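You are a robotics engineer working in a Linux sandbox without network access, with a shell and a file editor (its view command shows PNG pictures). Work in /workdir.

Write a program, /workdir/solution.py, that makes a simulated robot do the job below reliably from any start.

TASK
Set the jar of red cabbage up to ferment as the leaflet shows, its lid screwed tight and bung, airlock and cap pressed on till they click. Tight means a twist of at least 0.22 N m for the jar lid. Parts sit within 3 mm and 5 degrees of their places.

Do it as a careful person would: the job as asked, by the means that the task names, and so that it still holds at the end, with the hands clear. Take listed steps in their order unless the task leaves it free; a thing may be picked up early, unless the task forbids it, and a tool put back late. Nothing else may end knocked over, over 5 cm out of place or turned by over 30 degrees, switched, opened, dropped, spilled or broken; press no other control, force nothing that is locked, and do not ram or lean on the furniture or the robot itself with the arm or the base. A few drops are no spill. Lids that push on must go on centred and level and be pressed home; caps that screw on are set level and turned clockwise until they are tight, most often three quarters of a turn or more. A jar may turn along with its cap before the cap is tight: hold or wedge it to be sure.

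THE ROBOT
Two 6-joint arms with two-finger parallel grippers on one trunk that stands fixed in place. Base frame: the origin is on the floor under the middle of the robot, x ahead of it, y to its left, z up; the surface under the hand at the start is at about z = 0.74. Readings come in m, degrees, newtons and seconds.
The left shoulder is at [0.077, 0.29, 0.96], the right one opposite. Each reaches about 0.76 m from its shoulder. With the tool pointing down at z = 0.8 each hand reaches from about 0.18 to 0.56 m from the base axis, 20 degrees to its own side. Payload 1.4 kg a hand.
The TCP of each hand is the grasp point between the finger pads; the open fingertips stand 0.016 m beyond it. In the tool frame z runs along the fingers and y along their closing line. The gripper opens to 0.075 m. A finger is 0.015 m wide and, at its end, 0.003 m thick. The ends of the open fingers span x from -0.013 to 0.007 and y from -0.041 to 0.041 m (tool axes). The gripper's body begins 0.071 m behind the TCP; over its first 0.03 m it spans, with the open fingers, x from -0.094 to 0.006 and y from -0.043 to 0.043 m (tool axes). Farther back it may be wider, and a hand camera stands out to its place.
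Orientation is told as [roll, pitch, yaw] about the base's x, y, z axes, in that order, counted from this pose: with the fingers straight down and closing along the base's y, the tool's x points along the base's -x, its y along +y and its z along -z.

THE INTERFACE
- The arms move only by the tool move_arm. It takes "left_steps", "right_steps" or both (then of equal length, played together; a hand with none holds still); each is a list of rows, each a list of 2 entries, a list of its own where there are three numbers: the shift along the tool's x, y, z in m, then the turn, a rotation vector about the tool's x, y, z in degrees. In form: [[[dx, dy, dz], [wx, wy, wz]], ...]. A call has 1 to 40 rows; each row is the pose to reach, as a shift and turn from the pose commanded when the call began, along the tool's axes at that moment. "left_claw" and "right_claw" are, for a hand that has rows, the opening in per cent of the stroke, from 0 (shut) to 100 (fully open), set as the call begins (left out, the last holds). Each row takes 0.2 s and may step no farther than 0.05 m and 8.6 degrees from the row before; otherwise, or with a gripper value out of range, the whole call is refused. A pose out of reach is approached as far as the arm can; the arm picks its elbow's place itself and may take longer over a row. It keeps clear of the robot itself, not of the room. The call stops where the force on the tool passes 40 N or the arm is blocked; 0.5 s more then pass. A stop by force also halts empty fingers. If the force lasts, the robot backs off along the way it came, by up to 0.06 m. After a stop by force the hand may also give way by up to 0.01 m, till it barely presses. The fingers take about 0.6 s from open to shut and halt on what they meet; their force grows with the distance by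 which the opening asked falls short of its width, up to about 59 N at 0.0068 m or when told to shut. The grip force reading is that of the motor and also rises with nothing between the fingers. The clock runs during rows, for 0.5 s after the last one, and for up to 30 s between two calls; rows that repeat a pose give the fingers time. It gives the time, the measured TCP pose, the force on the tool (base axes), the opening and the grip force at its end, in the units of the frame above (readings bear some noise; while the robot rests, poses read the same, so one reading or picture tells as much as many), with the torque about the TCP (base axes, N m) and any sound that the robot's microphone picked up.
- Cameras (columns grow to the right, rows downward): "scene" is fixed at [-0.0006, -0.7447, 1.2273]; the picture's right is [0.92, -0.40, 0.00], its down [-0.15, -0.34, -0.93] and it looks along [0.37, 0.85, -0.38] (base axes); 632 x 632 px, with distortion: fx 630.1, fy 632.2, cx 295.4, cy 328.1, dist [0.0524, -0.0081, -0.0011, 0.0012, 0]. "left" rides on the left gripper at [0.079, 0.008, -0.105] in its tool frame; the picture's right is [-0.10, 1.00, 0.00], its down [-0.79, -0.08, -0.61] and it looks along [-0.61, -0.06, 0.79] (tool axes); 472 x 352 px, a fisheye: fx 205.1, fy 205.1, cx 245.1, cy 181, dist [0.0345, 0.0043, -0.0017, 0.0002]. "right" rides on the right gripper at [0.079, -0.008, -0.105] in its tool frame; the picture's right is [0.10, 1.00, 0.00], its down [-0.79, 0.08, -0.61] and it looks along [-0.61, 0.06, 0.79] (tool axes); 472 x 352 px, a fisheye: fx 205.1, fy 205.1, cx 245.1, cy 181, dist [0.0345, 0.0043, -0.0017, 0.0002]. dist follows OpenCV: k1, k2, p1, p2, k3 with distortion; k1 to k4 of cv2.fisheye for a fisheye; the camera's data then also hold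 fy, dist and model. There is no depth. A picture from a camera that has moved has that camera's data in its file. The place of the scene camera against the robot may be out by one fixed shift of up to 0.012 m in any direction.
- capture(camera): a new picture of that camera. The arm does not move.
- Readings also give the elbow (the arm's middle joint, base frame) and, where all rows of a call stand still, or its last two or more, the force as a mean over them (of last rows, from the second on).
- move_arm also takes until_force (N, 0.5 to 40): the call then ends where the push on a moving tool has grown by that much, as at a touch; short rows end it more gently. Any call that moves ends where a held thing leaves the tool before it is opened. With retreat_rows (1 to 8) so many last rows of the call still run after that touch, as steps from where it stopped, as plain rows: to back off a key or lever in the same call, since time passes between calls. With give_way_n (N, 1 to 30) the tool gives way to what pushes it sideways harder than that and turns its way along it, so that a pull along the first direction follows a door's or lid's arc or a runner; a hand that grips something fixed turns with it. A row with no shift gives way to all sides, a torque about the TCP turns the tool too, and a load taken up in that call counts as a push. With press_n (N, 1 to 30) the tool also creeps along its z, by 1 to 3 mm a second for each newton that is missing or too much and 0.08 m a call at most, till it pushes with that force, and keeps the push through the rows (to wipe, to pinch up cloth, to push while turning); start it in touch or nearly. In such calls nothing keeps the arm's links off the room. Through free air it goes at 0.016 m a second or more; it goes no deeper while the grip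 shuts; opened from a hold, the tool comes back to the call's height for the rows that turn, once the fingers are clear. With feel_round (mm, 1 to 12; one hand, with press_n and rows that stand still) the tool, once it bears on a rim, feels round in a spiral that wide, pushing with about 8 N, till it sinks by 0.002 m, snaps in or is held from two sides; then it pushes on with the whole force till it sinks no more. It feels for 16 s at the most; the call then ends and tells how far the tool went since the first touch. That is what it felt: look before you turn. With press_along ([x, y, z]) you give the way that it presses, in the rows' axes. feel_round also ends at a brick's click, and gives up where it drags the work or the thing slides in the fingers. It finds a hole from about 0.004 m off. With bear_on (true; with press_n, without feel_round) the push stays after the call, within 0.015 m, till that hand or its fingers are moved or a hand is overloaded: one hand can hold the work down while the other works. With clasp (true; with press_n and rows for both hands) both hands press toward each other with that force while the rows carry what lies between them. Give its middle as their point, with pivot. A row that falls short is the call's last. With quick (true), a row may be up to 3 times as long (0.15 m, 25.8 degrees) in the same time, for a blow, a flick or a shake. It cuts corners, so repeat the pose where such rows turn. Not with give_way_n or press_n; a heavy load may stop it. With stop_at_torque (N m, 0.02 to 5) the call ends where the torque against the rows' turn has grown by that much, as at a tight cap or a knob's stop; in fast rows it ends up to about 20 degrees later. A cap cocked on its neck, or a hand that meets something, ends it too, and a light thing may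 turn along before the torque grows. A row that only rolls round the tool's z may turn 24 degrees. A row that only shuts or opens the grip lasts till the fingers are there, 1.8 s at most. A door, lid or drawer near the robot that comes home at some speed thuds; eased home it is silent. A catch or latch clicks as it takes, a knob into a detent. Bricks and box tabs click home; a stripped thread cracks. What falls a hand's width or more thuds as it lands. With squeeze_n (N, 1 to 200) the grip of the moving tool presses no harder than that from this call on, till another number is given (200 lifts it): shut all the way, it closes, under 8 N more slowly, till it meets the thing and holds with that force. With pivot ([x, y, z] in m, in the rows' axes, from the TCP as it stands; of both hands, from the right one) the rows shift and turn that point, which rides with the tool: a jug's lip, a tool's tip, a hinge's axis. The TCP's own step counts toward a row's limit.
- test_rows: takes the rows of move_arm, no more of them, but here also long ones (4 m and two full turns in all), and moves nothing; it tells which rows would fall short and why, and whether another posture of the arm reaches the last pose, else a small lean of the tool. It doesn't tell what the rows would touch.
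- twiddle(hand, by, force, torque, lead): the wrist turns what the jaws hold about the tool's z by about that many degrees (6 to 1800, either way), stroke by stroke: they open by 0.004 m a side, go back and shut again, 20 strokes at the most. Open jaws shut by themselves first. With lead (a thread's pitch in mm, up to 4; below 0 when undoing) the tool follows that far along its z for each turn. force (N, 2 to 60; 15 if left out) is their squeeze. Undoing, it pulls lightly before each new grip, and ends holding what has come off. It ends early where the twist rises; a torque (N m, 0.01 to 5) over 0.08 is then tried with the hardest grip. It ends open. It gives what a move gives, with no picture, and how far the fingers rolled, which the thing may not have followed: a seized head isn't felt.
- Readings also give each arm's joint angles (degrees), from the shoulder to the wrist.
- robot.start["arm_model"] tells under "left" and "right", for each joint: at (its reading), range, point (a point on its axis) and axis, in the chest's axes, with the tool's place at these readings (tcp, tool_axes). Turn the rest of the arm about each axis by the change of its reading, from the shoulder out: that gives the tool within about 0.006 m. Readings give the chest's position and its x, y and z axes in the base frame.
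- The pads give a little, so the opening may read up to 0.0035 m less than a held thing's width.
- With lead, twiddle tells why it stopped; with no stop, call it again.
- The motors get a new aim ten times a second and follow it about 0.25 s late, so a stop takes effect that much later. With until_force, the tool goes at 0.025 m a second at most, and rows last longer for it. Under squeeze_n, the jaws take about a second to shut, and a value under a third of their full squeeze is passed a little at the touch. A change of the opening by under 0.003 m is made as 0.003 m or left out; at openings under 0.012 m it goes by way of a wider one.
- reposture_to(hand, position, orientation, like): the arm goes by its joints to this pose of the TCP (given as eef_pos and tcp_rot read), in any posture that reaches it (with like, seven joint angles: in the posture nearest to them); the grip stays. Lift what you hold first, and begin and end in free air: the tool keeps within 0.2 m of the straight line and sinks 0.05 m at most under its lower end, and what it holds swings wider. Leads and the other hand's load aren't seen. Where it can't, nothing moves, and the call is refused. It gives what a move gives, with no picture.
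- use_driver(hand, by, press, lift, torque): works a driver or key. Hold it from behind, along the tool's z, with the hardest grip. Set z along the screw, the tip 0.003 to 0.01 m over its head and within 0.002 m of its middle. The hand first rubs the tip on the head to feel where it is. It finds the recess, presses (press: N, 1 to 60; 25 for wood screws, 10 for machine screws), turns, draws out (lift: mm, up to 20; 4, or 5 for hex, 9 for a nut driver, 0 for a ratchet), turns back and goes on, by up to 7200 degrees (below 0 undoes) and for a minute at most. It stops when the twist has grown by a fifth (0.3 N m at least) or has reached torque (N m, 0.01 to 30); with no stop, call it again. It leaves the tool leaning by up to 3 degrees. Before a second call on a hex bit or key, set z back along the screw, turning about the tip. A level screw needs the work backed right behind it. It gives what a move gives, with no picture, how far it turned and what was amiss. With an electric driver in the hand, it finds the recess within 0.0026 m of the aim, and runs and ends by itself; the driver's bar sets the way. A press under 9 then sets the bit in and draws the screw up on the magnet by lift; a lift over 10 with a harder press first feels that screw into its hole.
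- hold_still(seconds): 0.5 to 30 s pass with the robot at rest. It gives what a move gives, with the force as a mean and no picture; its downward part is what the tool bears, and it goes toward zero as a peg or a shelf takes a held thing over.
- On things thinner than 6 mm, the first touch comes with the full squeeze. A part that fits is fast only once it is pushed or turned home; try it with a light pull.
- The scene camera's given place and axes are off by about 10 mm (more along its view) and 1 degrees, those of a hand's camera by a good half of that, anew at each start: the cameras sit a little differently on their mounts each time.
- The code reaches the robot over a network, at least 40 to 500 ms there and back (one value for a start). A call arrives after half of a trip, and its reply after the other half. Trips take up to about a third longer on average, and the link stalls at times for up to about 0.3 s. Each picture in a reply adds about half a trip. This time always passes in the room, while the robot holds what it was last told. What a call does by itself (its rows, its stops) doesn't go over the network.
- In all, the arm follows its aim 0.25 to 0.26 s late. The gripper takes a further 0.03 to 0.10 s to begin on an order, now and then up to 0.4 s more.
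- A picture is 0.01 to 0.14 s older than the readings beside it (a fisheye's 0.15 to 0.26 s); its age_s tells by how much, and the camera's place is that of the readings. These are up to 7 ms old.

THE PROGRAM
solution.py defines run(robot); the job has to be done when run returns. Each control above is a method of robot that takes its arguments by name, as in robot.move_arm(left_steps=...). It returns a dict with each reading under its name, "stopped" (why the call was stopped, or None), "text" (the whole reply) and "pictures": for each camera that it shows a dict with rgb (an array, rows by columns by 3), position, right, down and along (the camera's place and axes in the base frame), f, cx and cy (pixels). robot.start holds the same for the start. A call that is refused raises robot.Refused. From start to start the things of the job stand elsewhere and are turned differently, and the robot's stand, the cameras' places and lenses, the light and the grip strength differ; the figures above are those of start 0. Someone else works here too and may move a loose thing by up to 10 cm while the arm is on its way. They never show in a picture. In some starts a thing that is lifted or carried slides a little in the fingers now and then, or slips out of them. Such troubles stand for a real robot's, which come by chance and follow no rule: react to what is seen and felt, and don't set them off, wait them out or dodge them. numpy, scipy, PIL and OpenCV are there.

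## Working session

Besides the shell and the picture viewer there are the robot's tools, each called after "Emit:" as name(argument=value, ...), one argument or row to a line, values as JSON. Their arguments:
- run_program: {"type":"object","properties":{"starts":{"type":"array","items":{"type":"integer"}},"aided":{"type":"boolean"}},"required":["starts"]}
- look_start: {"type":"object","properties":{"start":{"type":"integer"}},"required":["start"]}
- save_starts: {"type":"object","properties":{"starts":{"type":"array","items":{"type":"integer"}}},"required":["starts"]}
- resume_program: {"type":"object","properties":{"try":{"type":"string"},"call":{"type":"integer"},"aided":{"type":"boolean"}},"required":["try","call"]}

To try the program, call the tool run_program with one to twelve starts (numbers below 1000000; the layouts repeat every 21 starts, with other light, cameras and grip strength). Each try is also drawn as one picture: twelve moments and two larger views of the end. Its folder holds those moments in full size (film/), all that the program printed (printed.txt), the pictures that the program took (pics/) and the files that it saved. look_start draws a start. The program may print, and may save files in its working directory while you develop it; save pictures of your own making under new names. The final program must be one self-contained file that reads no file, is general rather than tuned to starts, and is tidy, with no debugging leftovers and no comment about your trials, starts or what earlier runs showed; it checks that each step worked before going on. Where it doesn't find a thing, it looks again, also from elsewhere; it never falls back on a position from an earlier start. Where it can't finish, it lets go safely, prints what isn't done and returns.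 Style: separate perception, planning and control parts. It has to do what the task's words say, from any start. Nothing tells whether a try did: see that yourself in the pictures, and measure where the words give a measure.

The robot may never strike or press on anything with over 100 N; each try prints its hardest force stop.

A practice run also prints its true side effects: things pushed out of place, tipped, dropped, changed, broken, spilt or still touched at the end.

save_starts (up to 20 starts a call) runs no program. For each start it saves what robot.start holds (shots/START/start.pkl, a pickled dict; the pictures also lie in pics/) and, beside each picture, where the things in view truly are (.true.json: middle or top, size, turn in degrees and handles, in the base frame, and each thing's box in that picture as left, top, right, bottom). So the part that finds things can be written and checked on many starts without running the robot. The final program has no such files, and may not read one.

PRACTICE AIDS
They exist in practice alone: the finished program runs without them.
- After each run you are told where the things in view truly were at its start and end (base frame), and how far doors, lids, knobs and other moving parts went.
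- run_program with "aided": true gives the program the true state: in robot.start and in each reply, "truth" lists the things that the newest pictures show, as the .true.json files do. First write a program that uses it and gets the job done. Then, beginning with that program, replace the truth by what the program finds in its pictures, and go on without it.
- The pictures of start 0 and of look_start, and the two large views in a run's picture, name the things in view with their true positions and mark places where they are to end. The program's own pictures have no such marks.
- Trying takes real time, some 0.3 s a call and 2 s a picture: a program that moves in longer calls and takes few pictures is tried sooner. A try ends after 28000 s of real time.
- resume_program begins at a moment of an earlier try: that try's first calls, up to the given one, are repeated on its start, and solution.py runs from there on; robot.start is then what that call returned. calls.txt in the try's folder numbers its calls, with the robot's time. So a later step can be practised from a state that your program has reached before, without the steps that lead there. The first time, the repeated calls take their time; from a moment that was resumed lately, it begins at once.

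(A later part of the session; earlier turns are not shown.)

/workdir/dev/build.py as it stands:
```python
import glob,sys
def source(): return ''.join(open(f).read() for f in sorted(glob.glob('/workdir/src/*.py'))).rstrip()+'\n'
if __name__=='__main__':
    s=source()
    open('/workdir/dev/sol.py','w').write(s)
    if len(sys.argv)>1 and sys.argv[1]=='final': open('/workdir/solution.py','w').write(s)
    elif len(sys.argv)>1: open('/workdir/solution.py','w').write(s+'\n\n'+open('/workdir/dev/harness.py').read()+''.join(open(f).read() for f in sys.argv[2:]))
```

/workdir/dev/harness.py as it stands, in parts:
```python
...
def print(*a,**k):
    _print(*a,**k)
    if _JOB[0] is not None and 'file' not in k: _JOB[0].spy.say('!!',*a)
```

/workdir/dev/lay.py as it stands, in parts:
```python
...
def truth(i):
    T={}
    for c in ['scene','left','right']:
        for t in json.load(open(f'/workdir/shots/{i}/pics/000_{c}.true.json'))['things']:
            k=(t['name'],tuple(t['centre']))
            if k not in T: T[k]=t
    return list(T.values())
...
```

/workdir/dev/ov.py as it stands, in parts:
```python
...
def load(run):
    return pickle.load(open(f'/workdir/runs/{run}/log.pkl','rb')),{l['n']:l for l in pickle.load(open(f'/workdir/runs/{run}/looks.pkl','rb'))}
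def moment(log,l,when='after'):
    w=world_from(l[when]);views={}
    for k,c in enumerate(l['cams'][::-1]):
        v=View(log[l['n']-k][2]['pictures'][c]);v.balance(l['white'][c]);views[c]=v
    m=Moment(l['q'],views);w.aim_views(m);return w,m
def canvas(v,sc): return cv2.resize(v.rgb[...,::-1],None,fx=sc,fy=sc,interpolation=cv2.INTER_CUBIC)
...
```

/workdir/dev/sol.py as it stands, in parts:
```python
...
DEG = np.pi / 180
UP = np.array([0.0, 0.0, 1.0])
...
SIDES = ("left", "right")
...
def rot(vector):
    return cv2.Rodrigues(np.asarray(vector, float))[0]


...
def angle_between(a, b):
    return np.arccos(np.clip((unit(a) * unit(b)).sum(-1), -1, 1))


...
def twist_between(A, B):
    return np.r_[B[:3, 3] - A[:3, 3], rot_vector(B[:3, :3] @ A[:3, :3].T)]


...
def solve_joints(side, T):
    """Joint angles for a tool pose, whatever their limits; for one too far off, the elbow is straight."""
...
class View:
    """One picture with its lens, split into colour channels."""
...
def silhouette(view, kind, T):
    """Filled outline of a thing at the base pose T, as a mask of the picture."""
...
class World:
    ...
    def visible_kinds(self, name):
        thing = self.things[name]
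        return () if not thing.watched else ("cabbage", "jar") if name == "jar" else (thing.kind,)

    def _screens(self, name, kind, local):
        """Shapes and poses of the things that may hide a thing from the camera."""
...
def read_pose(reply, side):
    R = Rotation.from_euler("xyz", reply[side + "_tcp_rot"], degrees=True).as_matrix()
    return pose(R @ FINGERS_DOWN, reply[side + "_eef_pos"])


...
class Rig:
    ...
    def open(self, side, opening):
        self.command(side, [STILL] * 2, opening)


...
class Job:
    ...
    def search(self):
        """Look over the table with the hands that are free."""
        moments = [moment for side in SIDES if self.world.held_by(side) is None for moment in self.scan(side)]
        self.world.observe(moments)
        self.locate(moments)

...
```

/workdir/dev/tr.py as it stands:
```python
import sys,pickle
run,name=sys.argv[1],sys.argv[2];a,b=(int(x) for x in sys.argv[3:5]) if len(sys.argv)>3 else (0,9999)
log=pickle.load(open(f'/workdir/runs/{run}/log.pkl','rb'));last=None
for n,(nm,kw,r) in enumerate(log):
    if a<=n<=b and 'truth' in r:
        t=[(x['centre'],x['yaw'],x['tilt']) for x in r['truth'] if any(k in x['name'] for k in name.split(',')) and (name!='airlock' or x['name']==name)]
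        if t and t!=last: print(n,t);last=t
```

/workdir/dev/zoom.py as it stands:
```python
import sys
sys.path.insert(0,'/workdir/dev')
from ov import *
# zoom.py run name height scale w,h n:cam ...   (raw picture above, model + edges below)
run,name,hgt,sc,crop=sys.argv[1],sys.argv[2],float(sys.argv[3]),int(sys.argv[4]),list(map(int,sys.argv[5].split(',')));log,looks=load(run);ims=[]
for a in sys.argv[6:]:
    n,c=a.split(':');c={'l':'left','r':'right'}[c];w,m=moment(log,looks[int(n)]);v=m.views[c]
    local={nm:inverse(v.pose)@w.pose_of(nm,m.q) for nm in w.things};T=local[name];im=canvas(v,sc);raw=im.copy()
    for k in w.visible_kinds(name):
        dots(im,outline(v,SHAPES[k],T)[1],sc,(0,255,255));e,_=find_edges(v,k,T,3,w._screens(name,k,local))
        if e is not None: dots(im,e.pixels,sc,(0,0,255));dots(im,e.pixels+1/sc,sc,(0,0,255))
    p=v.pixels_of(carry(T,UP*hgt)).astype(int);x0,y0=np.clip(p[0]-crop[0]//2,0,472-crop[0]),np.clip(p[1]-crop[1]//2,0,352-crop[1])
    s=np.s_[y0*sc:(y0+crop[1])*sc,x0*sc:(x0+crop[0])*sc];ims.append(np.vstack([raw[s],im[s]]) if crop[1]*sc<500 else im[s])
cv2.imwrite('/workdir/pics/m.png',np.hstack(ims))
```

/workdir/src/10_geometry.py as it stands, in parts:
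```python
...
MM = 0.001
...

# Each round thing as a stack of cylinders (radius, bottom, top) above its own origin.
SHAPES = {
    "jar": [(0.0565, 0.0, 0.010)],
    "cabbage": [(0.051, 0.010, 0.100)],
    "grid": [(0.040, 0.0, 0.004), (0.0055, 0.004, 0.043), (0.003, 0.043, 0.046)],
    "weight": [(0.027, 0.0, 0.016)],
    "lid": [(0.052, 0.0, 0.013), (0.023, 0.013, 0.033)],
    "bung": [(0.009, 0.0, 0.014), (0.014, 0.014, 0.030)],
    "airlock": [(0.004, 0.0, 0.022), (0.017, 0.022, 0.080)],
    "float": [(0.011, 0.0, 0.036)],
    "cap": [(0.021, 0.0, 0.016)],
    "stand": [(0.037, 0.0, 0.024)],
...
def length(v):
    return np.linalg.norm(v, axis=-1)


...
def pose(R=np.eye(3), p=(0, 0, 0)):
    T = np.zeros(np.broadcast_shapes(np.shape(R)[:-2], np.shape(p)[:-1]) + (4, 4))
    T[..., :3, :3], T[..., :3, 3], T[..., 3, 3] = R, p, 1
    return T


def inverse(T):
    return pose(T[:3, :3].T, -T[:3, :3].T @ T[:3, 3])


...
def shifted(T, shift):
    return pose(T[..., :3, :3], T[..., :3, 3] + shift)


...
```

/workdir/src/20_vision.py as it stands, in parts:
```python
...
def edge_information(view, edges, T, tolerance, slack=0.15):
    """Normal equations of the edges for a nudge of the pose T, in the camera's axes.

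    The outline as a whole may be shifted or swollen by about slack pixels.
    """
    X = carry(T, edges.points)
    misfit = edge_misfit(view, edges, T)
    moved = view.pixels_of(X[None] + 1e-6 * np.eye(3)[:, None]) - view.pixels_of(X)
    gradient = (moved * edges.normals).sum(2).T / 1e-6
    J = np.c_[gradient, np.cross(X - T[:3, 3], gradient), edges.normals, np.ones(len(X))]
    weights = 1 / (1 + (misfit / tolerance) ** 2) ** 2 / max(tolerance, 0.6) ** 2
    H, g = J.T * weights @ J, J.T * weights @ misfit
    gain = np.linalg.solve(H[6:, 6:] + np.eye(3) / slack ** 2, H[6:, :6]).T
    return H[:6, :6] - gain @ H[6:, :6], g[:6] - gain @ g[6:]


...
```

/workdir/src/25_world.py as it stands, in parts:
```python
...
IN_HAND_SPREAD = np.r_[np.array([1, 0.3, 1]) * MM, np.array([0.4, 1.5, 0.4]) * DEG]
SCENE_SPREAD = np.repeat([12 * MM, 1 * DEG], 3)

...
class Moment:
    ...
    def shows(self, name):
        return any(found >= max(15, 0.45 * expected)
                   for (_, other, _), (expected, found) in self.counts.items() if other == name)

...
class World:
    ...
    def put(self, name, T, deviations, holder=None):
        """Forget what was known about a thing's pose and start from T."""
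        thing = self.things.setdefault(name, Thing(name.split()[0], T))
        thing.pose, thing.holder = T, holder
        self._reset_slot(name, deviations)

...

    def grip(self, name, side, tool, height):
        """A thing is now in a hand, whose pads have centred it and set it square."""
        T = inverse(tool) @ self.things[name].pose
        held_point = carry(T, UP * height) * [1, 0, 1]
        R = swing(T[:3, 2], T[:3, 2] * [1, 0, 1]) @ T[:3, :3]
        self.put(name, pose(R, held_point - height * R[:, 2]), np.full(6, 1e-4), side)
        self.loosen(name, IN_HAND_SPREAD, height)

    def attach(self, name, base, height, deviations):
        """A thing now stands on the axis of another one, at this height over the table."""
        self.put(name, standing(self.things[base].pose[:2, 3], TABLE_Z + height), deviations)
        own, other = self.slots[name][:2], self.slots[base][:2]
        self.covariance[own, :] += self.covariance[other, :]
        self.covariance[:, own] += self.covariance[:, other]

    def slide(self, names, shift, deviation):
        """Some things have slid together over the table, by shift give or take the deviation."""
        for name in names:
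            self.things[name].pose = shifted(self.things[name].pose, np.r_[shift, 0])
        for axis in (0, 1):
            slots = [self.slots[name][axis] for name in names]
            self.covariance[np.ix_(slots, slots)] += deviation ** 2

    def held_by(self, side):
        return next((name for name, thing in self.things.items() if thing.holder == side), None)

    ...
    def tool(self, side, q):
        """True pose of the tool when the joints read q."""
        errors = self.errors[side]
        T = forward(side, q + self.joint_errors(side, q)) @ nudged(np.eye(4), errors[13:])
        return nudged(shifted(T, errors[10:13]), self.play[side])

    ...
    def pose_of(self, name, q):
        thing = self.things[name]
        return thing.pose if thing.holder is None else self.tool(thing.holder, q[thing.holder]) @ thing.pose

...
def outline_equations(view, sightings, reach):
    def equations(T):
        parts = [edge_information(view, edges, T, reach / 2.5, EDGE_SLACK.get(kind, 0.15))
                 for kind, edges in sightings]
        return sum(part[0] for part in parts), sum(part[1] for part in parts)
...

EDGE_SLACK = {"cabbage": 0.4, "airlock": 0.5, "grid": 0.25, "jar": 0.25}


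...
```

```bash
cd /workdir && grep -n "checkpoint" runs/020_start2/trace.txt | tr '\n' ' '; python3 dev/tr.py 020_start2 float 385 420;  python3 dev/tr.py 020_start4 float 465 490; sed -n '/===== float$/,/===== float true/p' runs/020_start2/trace.txt | tail -14 | cut -c1-180; python3 - <<'EOF'
import sys
sys.path.insert(0,'dev')
from lay import truth
import numpy as np
d=[]
for i in range(21):
    j=[t for t in truth(i) if t['name']=='pickling jar'][0]['centre']
    d.append((i,round(min(np.hypot(j[0]-.06,j[1]-s) for s in(.3,-.3)),3),round(max(np.hypot(j[0]-.06,j[1]-s) for s in(.3,-.3)),3)))
print(d)
EOF
```

```text
25:== checkpoint survey 23 63:== checkpoint grid 47 109:== checkpoint weight1 77 150:== checkpoint weight2 104 333:== checkpoint lid 264 400:== checkpoint bung 313 474:== checkpoint airlock 369 533:== checkpoint float 410 601:== checkpoint cap 460 385 [([0.572, 0.021, 1.004], 163.0, 2)]
386 [([0.574, 0.022, 1.009], 163.0, 3)]
387 [([0.574, 0.022, 1.006], 163.0, 3)]
388 [([0.575, 0.023, 1.011], 164.0, 3)]
391 [([0.574, 0.023, 1.004], 164.0, 3)]
392 [([0.574, 0.02, 1.01], 164.0, 3)]
393 [([0.573, 0.02, 1.009], 164.0, 3)]
394 [([0.573, 0.02, 1.008], 164.0, 3)]
397 [([0.573, 0.02, 1.004], 164.0, 3)]
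398 [([0.575, 0.019, 1.011], 164.0, 4)]
399 [([0.573, 0.021, 1.004], 164.0, 3)]
400 [([0.574, 0.02, 1.008], 164.0, 3)]
402 [([0.574, 0.02, 1.009], 164.0, 3)]
403 [([0.572, 0.021, 0.99], 164.0, 3)]
405 [([0.572, 0.022, 0.991], 164.0, 3)]
406 [([0.575, 0.022, 0.981], 164.0, 3)]
407 [([0.573, 0.023, 0.956], 161.0, 0)]
465 [([0.6, 0.004, 1.025], -147.0, 2)]
467 [([0.6, 0.004, 1.026], -147.0, 2)]
468 [([0.596, 0.005, 1.004], -147.0, 1)]
469 [([0.598, 0.006, 1.009], -147.0, 1)]
470 [([0.597, 0.006, 1.005], -147.0, 1)]
473 [([0.597, 0.005, 0.99], -148.0, 1)]
476 [([0.598, 0.006, 0.984], -148.0, 2)]
477 [([0.596, 0.006, 0.956], -148.0, 0)]
   seen l.lid:55/64 l.bung:22/30 l.float:113/121 l.airlock:49/125 r.cab:21/101 r.jar:34/76 r.lid:114/127 r.bung:15/18 r.float:29/32 r.airlock:60/71
   held float true[ -1.  -1. 269.] tilt3 est[  1.7  -0.4 267.9] tilt0.1 err[ 2.7  0.6 -1.1] inhand [ 3.4 -0.   8.5] sd [0.2 0.1 0.4]
#403 t674 move l n8 d[13.9  0.3  8.6]  -> p[ 569.9   19.9 1022.3] F[ 2.1 -1.3  0.4] M[0.02, 0.02, 0.0] w21.1 g14  
#404 capture left
#405 capture right
   seen l.lid:77/90 l.bung:28/34 l.float:56/63 l.airlock:51/137 r.cab:26/101 r.jar:35/76 r.lid:111/127 r.bung:15/18 r.airlock:46/72
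   held float true[ -3.   1. 251.] tilt3 est[ -0.3   0.6 250.1] tilt0.4 err[ 2.7 -0.4 -0.9] inhand [ 3.4 -0.   8.5] sd [0.2 0.1 0.3]
#406 t677 move l n4 d[8.3 0.2 7.3]  -> p[ 572.2   20.5 1012.4] F[ 1.1 -0.9  0.6] M[0.01, -0.01, 0.0] w21.1 g14  
#407 t678 move l n2 d[0. 0. 0.] {'left_claw': 37.33} -> p[ 572.4   20.1 1012.9] F[-0.2 -0.1 -0. ] M[-0.02, -0.01, 0.02] w28.2 g0  
#408 t680 move l n6 d[-33.2   0.2 -22.4]  -> p[ 572.2   20.5 1053.9] F[-2.4  1.5 -1.4] M[0.05, -0.01, -0.03] w28.2 g0  
#409 capture left
#410 capture right
   seen l.lid:43/54 l.bung:19/28 l.airlock:63/137 r.cab:20/101 r.jar:35/76 r.lid:116/127 r.bung:15/18 r.airlock:60/81
===== float true[ -2.   2. 216.] tilt0 est[  0.6   0.4 216.1] tilt0.0 err[ 2.6 -1.6  0.1]
[(0, np.float64(0.506), np.float64(0.587)), (1, np.float64(0.509), np.float64(0.597)), (2, np.float64(0.587), np.float64(0.608)), (3, np.float64(0.602), np.float64(0.672)), (4, np.float64(0.613), np.float64(0.618)), (5, np.float64(0.546), np.float64(0.615)), (6, np.float64(0.471), np.float64(0.672)), (7, np.float64(0.526), np.float64(0.691)), (8, np.float64(0.352), np.float64(0.61)), (9, np.float64(0.561), np.float64(0.626)), (10, np.float64(0.551), np.float64(0.573)), (11, np.float64(0.512), np.float64(0.643)), (12, np.float64(0.504), np.float64(0.589)), (13, np.float64(0.406), np.float64(0.474)), (14, np.float64(0.556), np.float64(0.742)), (15, np.float64(0.461), np.float64(0.695)), (16, np.float64(0.577), np.float64(0.673)), (17, np.float64(0.414), np.float64(0.635)), (18, np.float64(0.48), np.float64(0.606)), (19, np.float64(0.496), np.float64(0.592)), (20, np.float64(0.445), np.float64(0.448))]
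```

```bash
cd /workdir && sed -i "s/if crop\[1\]\*sc<500 else im\[s\])/if crop[1]*sc<400 else im[s])/" dev/zoom.py && python3 dev/zoom.py 020_start2 float -0.015 5 110,150 402:l 402:r
```

```text
(no output)
```

View /workdir/pics/m.png

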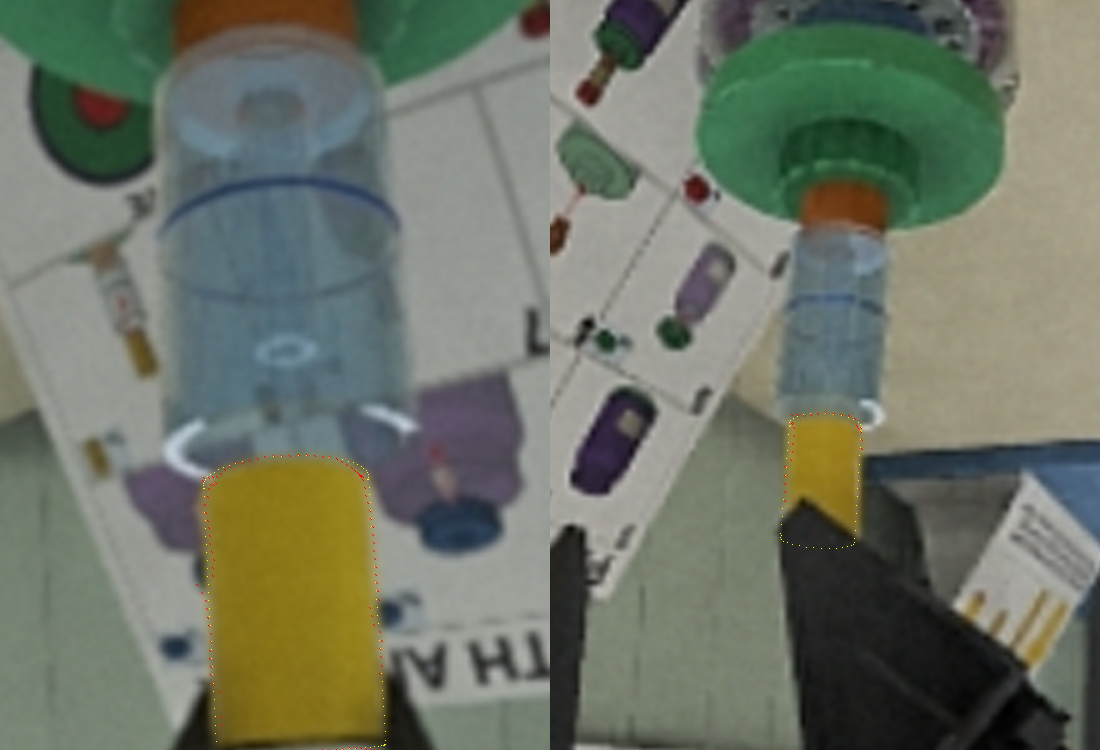

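```bash
cd /workdir && python3 - <<'EOF'
import re
s=open('dev/zoom.py').read()
s=s.replace("T=local[name];im=canvas(v,sc);raw=im.copy()\n    for k in w.visible_kinds(name):\n","im=canvas(v,sc);raw=im.copy()\n    for nm,k in [(nm,k) for nm in name.split(',')[::-1] for k in w.visible_kinds(nm)]:\n        T=local[nm]\n").replace("w._screens(name,k,local)","w._screens(nm,k,local)")
open('dev/zoom.py','w').write(s)
EOF
python3 dev/zoom.py 020_start2 airlock,float,lid,bung 0.04 7 90,125 402:l 402:r
```

```text
(no output)
```

View /workdir/pics/m.png

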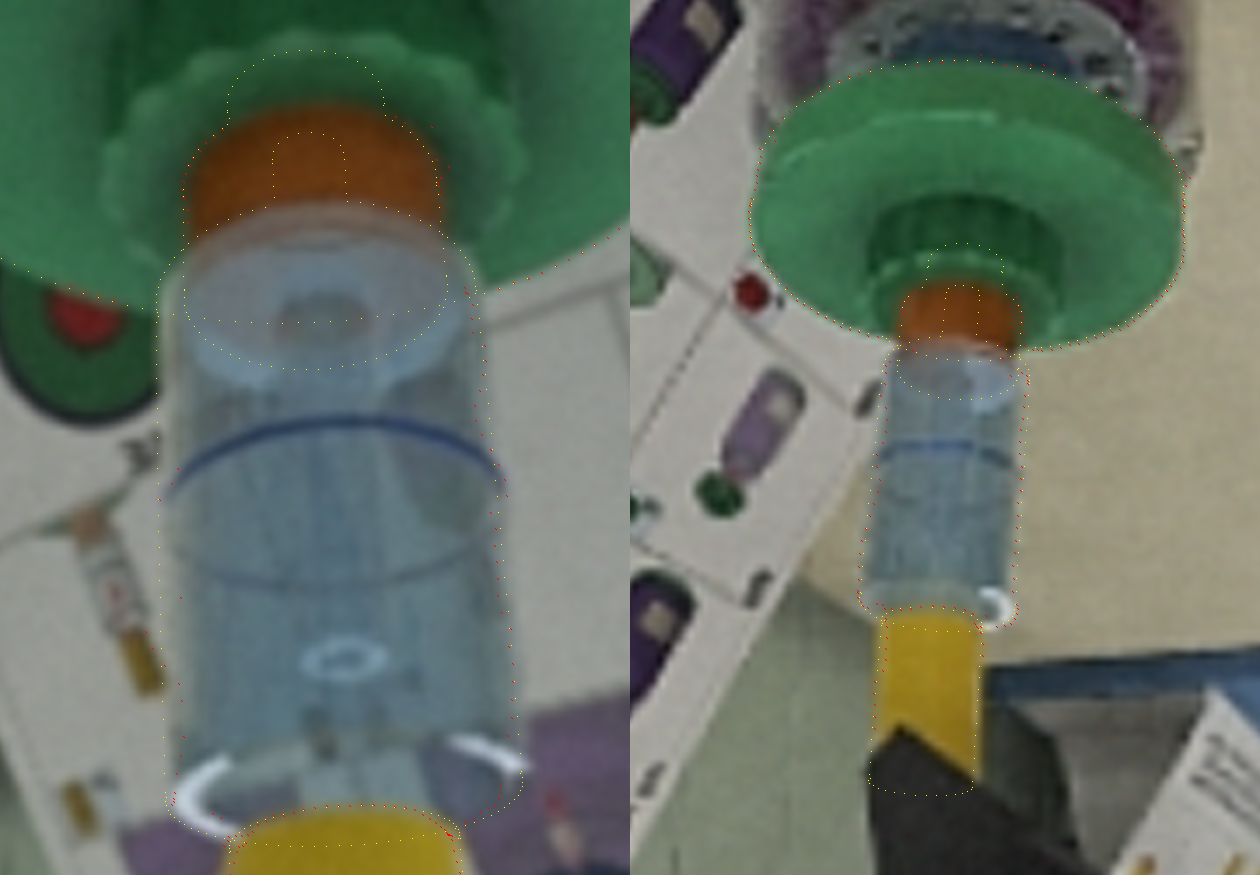

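```bash
cd /workdir && cp -r src /tmp/src_020 && python3 - <<'EOF'
def sub(f,a,b,n=1):
    s=open(f).read();assert s.count(a)>=1,(f,a);open(f,'w').write(s.replace(a,b) if n==0 else s.replace(a,b,n))
g='src/10_geometry.py'
sub(g,'''    "jar": [(0.0565, 0.0, 0.010)],
    "cabbage": [(0.051, 0.010, 0.100)],
    "grid": [(0.040, 0.0, 0.004), (0.0055, 0.004, 0.043), (0.003, 0.043, 0.046)],
    "weight": [(0.027, 0.0, 0.016)],
    "lid": [(0.052, 0.0, 0.013), (0.023, 0.013, 0.033)],
''','''    "jar": [(0.0565, 0.002, 0.011)],
    "cabbage": [(0.052, 0.011, 0.100)],
    "grid": [(0.040, 0.004, 0.0045), (0.0055, 0.0045, 0.043), (0.003, 0.043, 0.046)],
    "weight": [(0.0265, 0.0005, 0.016)],
    "lid": [(0.0518, 0.0, 0.0142), (0.023, 0.0142, 0.033)],
''')
sub(g,'"cap": [(0.021, 0.0, 0.016)]','"cap": [(0.0207, 0.0, 0.016)]')
sub(g,'# Each round thing as a stack of cylinders (radius, bottom, top) above its own origin.','# Each round thing as it shows in a picture: a stack of cylinders (radius, bottom, top) over its origin.')
v='src/20_vision.py'
sub(v,'''    The outline as a whole may be shifted or swollen by about slack pixels.
    """''','''    The outline as a whole may be shifted, swollen, tapered or stretched by about slack pixels.
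    """''')
sub(v,'''    J = np.c_[gradient, np.cross(X - T[:3, 3], gradient), edges.normals, np.ones(len(X))]
''','''    heights = edges.points[:, 2] - edges.points[:, 2].mean()
    warps = np.c_[edges.normals, np.ones(len(X)), heights / (heights.std() + 2 * MM),
                  np.abs(gradient @ T[:3, 2]) / length(gradient)]
    J = np.c_[gradient, np.cross(X - T[:3, 3], gradient), warps]
''')
sub(v,"np.eye(3) / slack ** 2, H[6:, :6]","np.eye(5) / slack ** 2, H[6:, :6]")
w='src/25_world.py'
sub(w,'''        parts = [edge_information(view, edges, T, reach / 2.5, EDGE_SLACK.get(kind, 0.15))
                 for kind, edges in sightings]''','''        shape_slack = SHAPE_SLACK * view.focal[0] / length(T[:3, 3])
        parts = [edge_information(view, edges, T, reach / 2.5, np.hypot(EDGE_SLACK.get(kind, 0.15), shape_slack))
                 for kind, edges in sightings]''')
sub(w,'''EDGE_SLACK = {"cabbage": 0.4, "airlock": 0.5, "grid": 0.25, "jar": 0.25}
''','')
sub(w,'''SCENE_SPREAD =''','''EDGE_SLACK = {"cabbage": 0.6, "airlock": 0.4, "grid": 0.25, "jar": 0.25}
SHAPE_SLACK = 0.15 * MM
FOUND_SHARE = {"cabbage": 0.25, "airlock": 0.35}
SCENE_SPREAD =''')
sub(w,'''        return any(found >= max(15, 0.45 * expected)
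                   for (_, other, _), (expected, found) in self.counts.items() if other == name)''','''        return any(found >= max(15, FOUND_SHARE.get(kind, 0.45) * expected)
                   for (_, other, kind), (expected, found) in self.counts.items() if other == name)''')
sub(w,'''    def grip(self, name, side, tool, height):
        """A thing is now in a hand, whose pads have centred it and set it square."""
        T = inverse(tool) @ self.things[name].pose
''','''    def grip(self, name, side, q, height):
        """A thing is now in a hand, whose pads have centred it and set it square."""
        T = inverse(self.tool(side, q[side])) @ self.things[name].pose
''')
sub(w,'''    def attach(self''','''    def let_go(self, name, q, deviations, rest=None):
        """A thing has left the hand; rest is the pose whose height and turn it has settled in."""
        T = self.pose_of(name, q)
        self.put(name, T if rest is None else pose(rest[:3, :3], np.r_[T[:2, 3], rest[2, 3]]), deviations)

    def attach(self''')
sub(w,'''        """Some things have slid together over the table, by shift give or take the deviation."""
        for name in names:
            self.things[name].pose = shifted(self.things[name].pose, np.r_[shift, 0])
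''','''        """Some things have moved together, by shift give or take a sideways deviation."""
        for name in names:
            self.things[name].pose = shifted(self.things[name].pose, shift)
''')
sub(w,'def slide(self, names, shift, deviation):','def slide(self, names, deviation, shift=0.0):')
sub(w,'''    def held_by(self''','''    def hide(self, names):
        for name in names:
            self.things[name].watched = False

    def held_by(self''')
EOF
python3 dev/build.py; python3 dev/shape.py 020_start1 020_start2 020_start3 020_start4 | grep -v "bung\|float"
```

```text
60 pictures
('cabbage', 0, 'bot') 649 dr -1.26(0.97) dz 1.74(1.29) px 0.00
('cabbage', 0, 'side') 1063 dr 0.52(0.39) dz -0.00(0.00) px 0.00
('cabbage', 0, 'top') 1809 dr 0.30(0.48) dz -0.15(0.46) px 0.00
('cap', 0, 'bot') 807 dr -0.13(0.28) dz 0.29(0.37) px -0.03
('cap', 0, 'side') 207 dr -0.06(0.29) dz -0.00(0.00) px -0.03
('cap', 0, 'top') 906 dr 0.03(0.27) dz -0.18(0.39) px -0.03
('grid', 0, 'bot') 2213 dr -0.11(0.16) dz 0.70(0.27) px 0.07
('grid', 0, 'top') 2345 dr -0.18(0.17) dz 0.18(0.24) px 0.07
('grid', 1, 'top') 156 dr 0.06(0.56) dz 1.04(0.84) px 0.07
('jar', 0, 'bot') 1581 dr -0.52(0.32) dz 0.03(0.28) px 0.18
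('lid', 0, 'bot') 1514 dr -0.16(0.30) dz 0.19(0.28) px 0.10
('lid', 0, 'side') 167 dr -0.15(0.37) dz -0.00(0.00) px 0.10
('lid', 0, 'top') 1560 dr -0.19(0.30) dz 0.45(0.34) px 0.10
('lid', 1, 'top') 307 dr -0.61(0.62) dz 0.06(0.37) px 0.10
('weight', 0, 'bot') 2262 dr -0.40(0.17) dz 0.33(0.17) px 0.11
('weight', 0, 'side') 563 dr -0.14(0.16) dz 0.00(0.00) px 0.11
('weight', 0, 'top') 2785 dr -0.26(0.15) dz -0.00(0.00) px 0.11
```

```bash
cd /workdir && cat > dev/lead.py <<'EOF'
import sys,pickle
sys.path.insert(0,'/workdir/dev')
from sol import *
np.set_printoptions(precision=1,suppress=True,linewidth=190)
for run in sys.argv[1:]:
    log=pickle.load(open(f'/workdir/runs/{run}/log.pkl','rb'));C={s:read_pose(log[0][2],s) for s in SIDES};prev=log[0][2];last=0
    for n,(nm,kw,r) in enumerate(log):
        if nm!='move_arm': continue
        s='left' if 'left_steps' in kw else 'right';C0=C[s]
        row=kw[s+'_steps'][-1];C[s]=C[s]@pose(rot(np.array(row[1])*DEG),row[0])
        if kw.get('squeeze_n')==40: off=twist_between(read_pose(r,s),C[s])
        if r.get('heard') or r['stopped']:
            R=read_pose(prev,s);a=twist_between(R,C0);b=twist_between(R,C[s])
            print(run,n,s,r.get('heard'),str(r['stopped'])[-30:],'sag',off[:3]*1000,'lead before %.0f mm %.1f deg, now %.0f mm %.1f deg'%(length(a[:3])*1e3,length(a[3:])/DEG,length(b[:3])*1e3,length(b[3:])/DEG),'F',prev.get(s+'_mean force'),'tilt %.0f'%(angle_between(R[:3,2],-UP)/DEG))
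        if r['stopped']: C[s]=read_pose(r,s)
        prev=r
EOF
python3 dev/lead.py 020_start2 020_start3 020_start4; python3 - <<'EOF'
import pickle,numpy as np
for s in (2,3,4):
    log=pickle.load(open(f'/workdir/runs/020_start{s}/log.pkl','rb'))
    T=open(f'/workdir/runs/020_start{s}/trace.txt').read();import re
    e=int(re.search(r'checkpoint lid (\d+)',T).group(1))
    print(s,[(r[('left' if 'left_steps' in kw else 'right')+'_ft_torque'][2]) for nm,kw,r in log[e-32:e-3] if nm=='move_arm'])
print(log[398][2]['text'][:300] if 0 else pickle.load(open('/workdir/runs/020_start3/log.pkl','rb'))[398][2]['text'][:200])
EOF
```

```text
020_start2 308 left snap None sag [-1.2 -0.1 -0.6] lead before 70 mm 15.6 deg, now 78 mm 17.4 deg F [2.95, -1.46, 15.36] tilt 41
020_start2 364 left snap None sag [ 0.6  0.8 -2.9] lead before 91 mm 18.9 deg, now 98 mm 20.4 deg F [0.86, -1.38, 15.37] tilt 85
020_start2 455 left snap None sag [0.3 0.7 0.5] lead before 65 mm 13.6 deg, now 73 mm 15.2 deg F [1.66, -0.96, 11.82] tilt 53
020_start3 323 left snap None sag [-0.4 -0.2 -0.3] lead before 85 mm 18.8 deg, now 95 mm 21.0 deg F [4.55, -1.8, 20.7] tilt 45
020_start3 398 right None d pose is now the measured one sag [-0.3  1.1 -0.4] lead before 94 mm 18.7 deg, now 102 mm 20.1 deg F [0.19, -0.14, 14.64] tilt 94
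020_start4 362 right snap None sag [-0.6  0.2  1.2] lead before 92 mm 20.1 deg, now 101 mm 22.3 deg F [4.52, 2.42, 18.59] tilt 45
020_start4 449 right snap None sag [ 0.3 -0.4 -0.2] lead before 92 mm 19.0 deg, now 100 mm 21.1 deg F [-3.45, -1.42, 16.28] tilt 96
020_start4 519 right snap None sag [ 0.8 -0.8 -1.1] lead before 60 mm 13.1 deg, now 69 mm 14.8 deg F [2.77, 1.66, 10.97] tilt 55
2 [0.02, -0.03, 0.04, -0.04, 0.06, 0.07, 0.08, 0.05, 0.02, 0.06, -0.02, 0.04, 0.03, -0.03, 0.0, 0.01, 0.04, 0.05, 0.19, 0.22, 0.28, 0.31, 0.31, 0.41, 0.36, 0.58, -0.09]
3 [0.05, -0.04, 0.0, -0.03, -0.05, -0.01, -0.01, -0.03, 0.02, 0.02, 0.01, 0.02, 0.11, 0.23, 0.19, 0.0, 0.01, -0.03, 0.0, -0.01, 0.01, 0.01, 0.09, 0.31, 0.3, 0.52, -0.08]
4 [-0.02, 0.01, -0.05, 0.01, -0.01, -0.01, 0.0, 0.01, 0.05, 0.1, 0.04, 0.02, 0.11, 0.33, 0.27, 0.37, 0.23, 0.03, 0.01, -0.01, 0.03, -0.04, 0.03, 0.34, 0.33, 0.49, -0.08]
t: 552.3
left_eef_pos: [0.5254, 0.2081, 1.0159]
left_tcp_rot: [-1.7, -45.9, -55.6]
left_force: [-1.5, 1.0, 0.0]
left_mean force: [-0.15, 0.13, 0.23]
left_ft_torque: [0.01, 0.0, 0.01]
left_grip_width: 
```

```bash
cd /workdir && cat > dev/fric.py <<'EOF'
import sys,pickle
sys.path.insert(0,'/workdir/dev')
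from sol import *
np.set_printoptions(precision=2,suppress=True,linewidth=190)
run,a,b=sys.argv[1],int(sys.argv[2]),int(sys.argv[3])
log=pickle.load(open(f'/workdir/runs/{run}/log.pkl','rb'));C={s:read_pose(log[0][2],s) for s in SIDES}
gm={s:inverse(C[s])@View(log[0][2]['pictures'][s]).given_pose for s in SIDES};s=None;q0=None
for n,(nm,kw,r) in enumerate(log):
    if nm=='move_arm':
        s='left' if 'left_steps' in kw else 'right';row=kw[s+'_steps'][-1];C[s]=C[s]@pose(rot(np.array(row[1])*DEG),row[0]);R=read_pose(r,s)
        if r['stopped']: C[s]=R
    elif nm=='capture' and kw['camera']==s: R=View(r['pictures'][s]).given_pose@inverse(gm[s])
    else: continue
    if a<=n<=b:
        q=solve_joints(s,R);q0=q if q0 is None else q0
        print(n,nm[:3],s[0],'read',(q-q0)/DEG,'cmd-read',(solve_joints(s,C[s])-q)/DEG,(C[s]-R)[:3,3]*1000)
EOF
python3 dev/fric.py 020_start2 385 406
```

```text
385 mov l read [0. 0. 0. 0. 0. 0.] cmd-read [ 0.47 -0.29  0.3  -0.32 -0.82 -0.16] [1.1  2.29 1.54]
386 mov l read [ 0.39 -0.28 -0.16 -0.17 -0.82  0.11] cmd-read [ 0.24 -0.27  0.59 -0.64 -0.34 -0.1 ] [0.85 1.33 0.27]
387 mov l read [ 0.24 -0.63  1.13 -1.32 -0.77  0.14] cmd-read [ 0.16  0.09 -0.42  0.18  0.11 -0.08] [1.51 1.43 1.7 ]
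388 mov l read [ 0.15 -0.37 -0.04 -0.59 -0.09  0.12] cmd-read [ 0.16  0.2  -0.26  0.28 -0.14 -0.04] [ 0.65  1.05 -0.87]
389 cap l read [ 0.14 -0.11 -0.59 -0.25 -0.1   0.09] cmd-read [ 0.17 -0.07  0.29 -0.05 -0.12 -0.  ] [ 0.1   1.52 -1.34]
391 mov l read [ 0.09 -0.58  1.36 -1.38 -0.23  0.46] cmd-read [ 0.04 -0.01 -0.25  0.07 -0.09  0.06] [ 0.4  -0.14  1.69]
392 mov l read [-0.18 -0.59  0.48 -0.99 -0.2   0.59] cmd-read [ 0.17  0.05  0.1  -0.2  -0.08 -0.01] [ 1.1   1.1  -0.68]
393 mov l read [ 0.04 -0.65  0.8  -1.15 -0.21  0.59] cmd-read [ 0.08  0.18  0.12 -0.31 -0.05 -0.08] [ 1.11  0.24 -1.76]
394 mov l read [-0.01 -0.43  0.63 -1.09 -0.26  0.56] cmd-read [ 0.04  0.09  0.32 -0.47  0.02 -0.12] [ 0.92  0.17 -1.83]
395 cap l read [-0.   -0.17  0.07 -0.79 -0.24  0.57] cmd-read [ 0.04 -0.18  0.88 -0.78  0.01 -0.13] [ 0.13  0.5  -2.4 ]
397 mov l read [-0.02 -0.82  1.95 -2.14 -0.25  0.56] cmd-read [ 0.13 -0.02  0.12 -0.34 -0.01 -0.23] [1.34 1.01 0.36]
398 mov l read [ 0.04 -0.58  0.63 -1.65 -0.2   0.56] cmd-read [ 0.17 -0.12  0.71 -0.41 -0.06 -0.34] [ 0.22  1.9  -2.87]
399 mov l read [-0.05 -0.71  1.76 -1.95  0.05  0.35] cmd-read [ 0.29 -0.07  0.15 -0.17 -0.37 -0.23] [1.02 1.82 0.09]
400 mov l read [ 0.17 -0.69  1.03 -1.54 -0.4   0.45] cmd-read [ 0.2  -0.05  0.34 -0.33 -0.23 -0.22] [ 0.82  1.33 -0.95]
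401 cap l read [ 0.19 -0.48  0.68 -1.44 -0.41  0.45] cmd-read [ 0.18 -0.27  0.68 -0.44 -0.22 -0.23] [-0.02  1.56 -1.11]
403 mov l read [ 0.2  -1.31  5.92 -5.62 -0.43  0.44] cmd-read [ 0.17  0.07 -0.1  -0.17 -0.15 -0.29] [1.54 0.94 0.6 ]
404 cap l read [ 0.2  -1.07  5.43 -5.32 -0.38  0.48] cmd-read [ 0.17 -0.16  0.39 -0.47 -0.19 -0.33] [0.81 1.19 0.16]
406 mov l read [ 0.35 -1.21  8.3  -8.49 -0.38  0.46] cmd-read [ 0.03  0.01  0.21 -0.38 -0.15 -0.39] [ 0.54 -0.09 -0.45]
```

```bash
cd /workdir && python3 dev/zoom.py 020_start2 airlock 0.05 6 70,100 410:l 410:r && cp pics/m.png /tmp/a.png && python3 dev/zoom.py 020_start4 airlock 0.05 6 70,100 480:l 480:r && python3 -c "
import cv2,numpy as np
cv2.imwrite('/workdir/pics/m.png',np.hstack([cv2.imread('/tmp/a.png'),cv2.imread('/workdir/pics/m.png')]))"
```

```text
(no output)
```

View /workdir/pics/m.png

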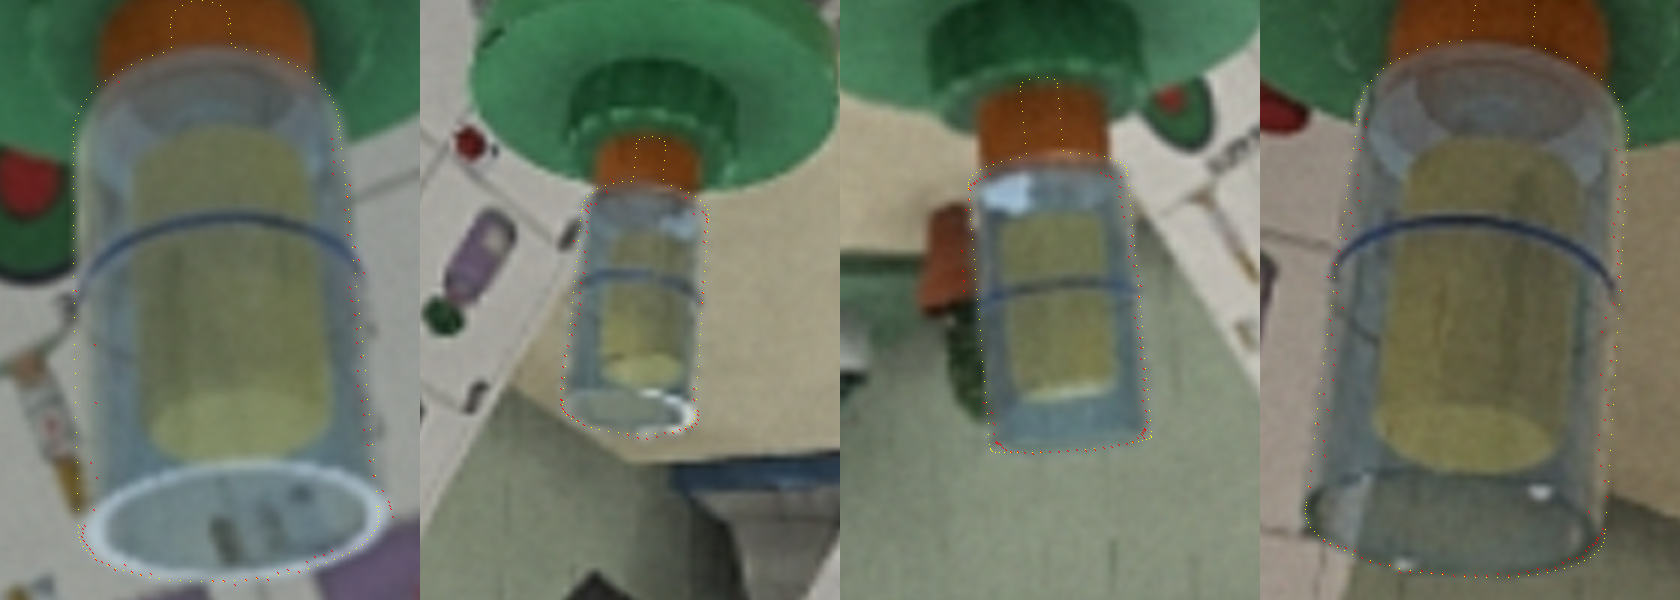

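```bash
cd /workdir && python3 - <<'EOF'
import sys
sys.path.insert(0,'dev')
from ov import *
for run,n in(('020_start2',410),('020_start4',480)):
    log,looks=load(run);w,m=moment(log,looks[n])
    for c,v in m.views.items():
        T=w.things['float'].pose;s=cv2.erode(silhouette(v,'float',T).astype(np.uint8),np.ones((5,5)))>0
        a=silhouette(v,'airlock',w.things['airlock'].pose)&~(cv2.dilate(s.astype(np.uint8),np.ones((11,11)))>0)
        print(run,c,'hue',np.percentile(v.hue[s],[10,50,90]),'sat',np.percentile(v.saturation[s],[10,50,90]),'| airlock',np.percentile(v.hue[a],[10,50,90]),np.percentile(v.saturation[a],[10,50,90]))
EOF
```

```text
020_start2 right hue [-126.41  112.86  135.51] sat [0.05 0.08 0.13] | airlock [-138.63 -114.22   55.03] [0.03 0.09 0.53]
020_start2 left hue [-123.66  116.68  142.02] sat [0.04 0.07 0.1 ] | airlock [-118.65 -111.26  -40.54] [0.07 0.14 0.19]
020_start4 right hue [ 94.94 107.88 124.29] sat [0.06 0.09 0.13] | airlock [-137.14 -118.     31.49] [0.04 0.11 0.18]
020_start4 left hue [-126.63  116.    134.25] sat [0.06 0.09 0.12] | airlock [-130.59 -115.7    54.83] [0.07 0.16 0.56]
```

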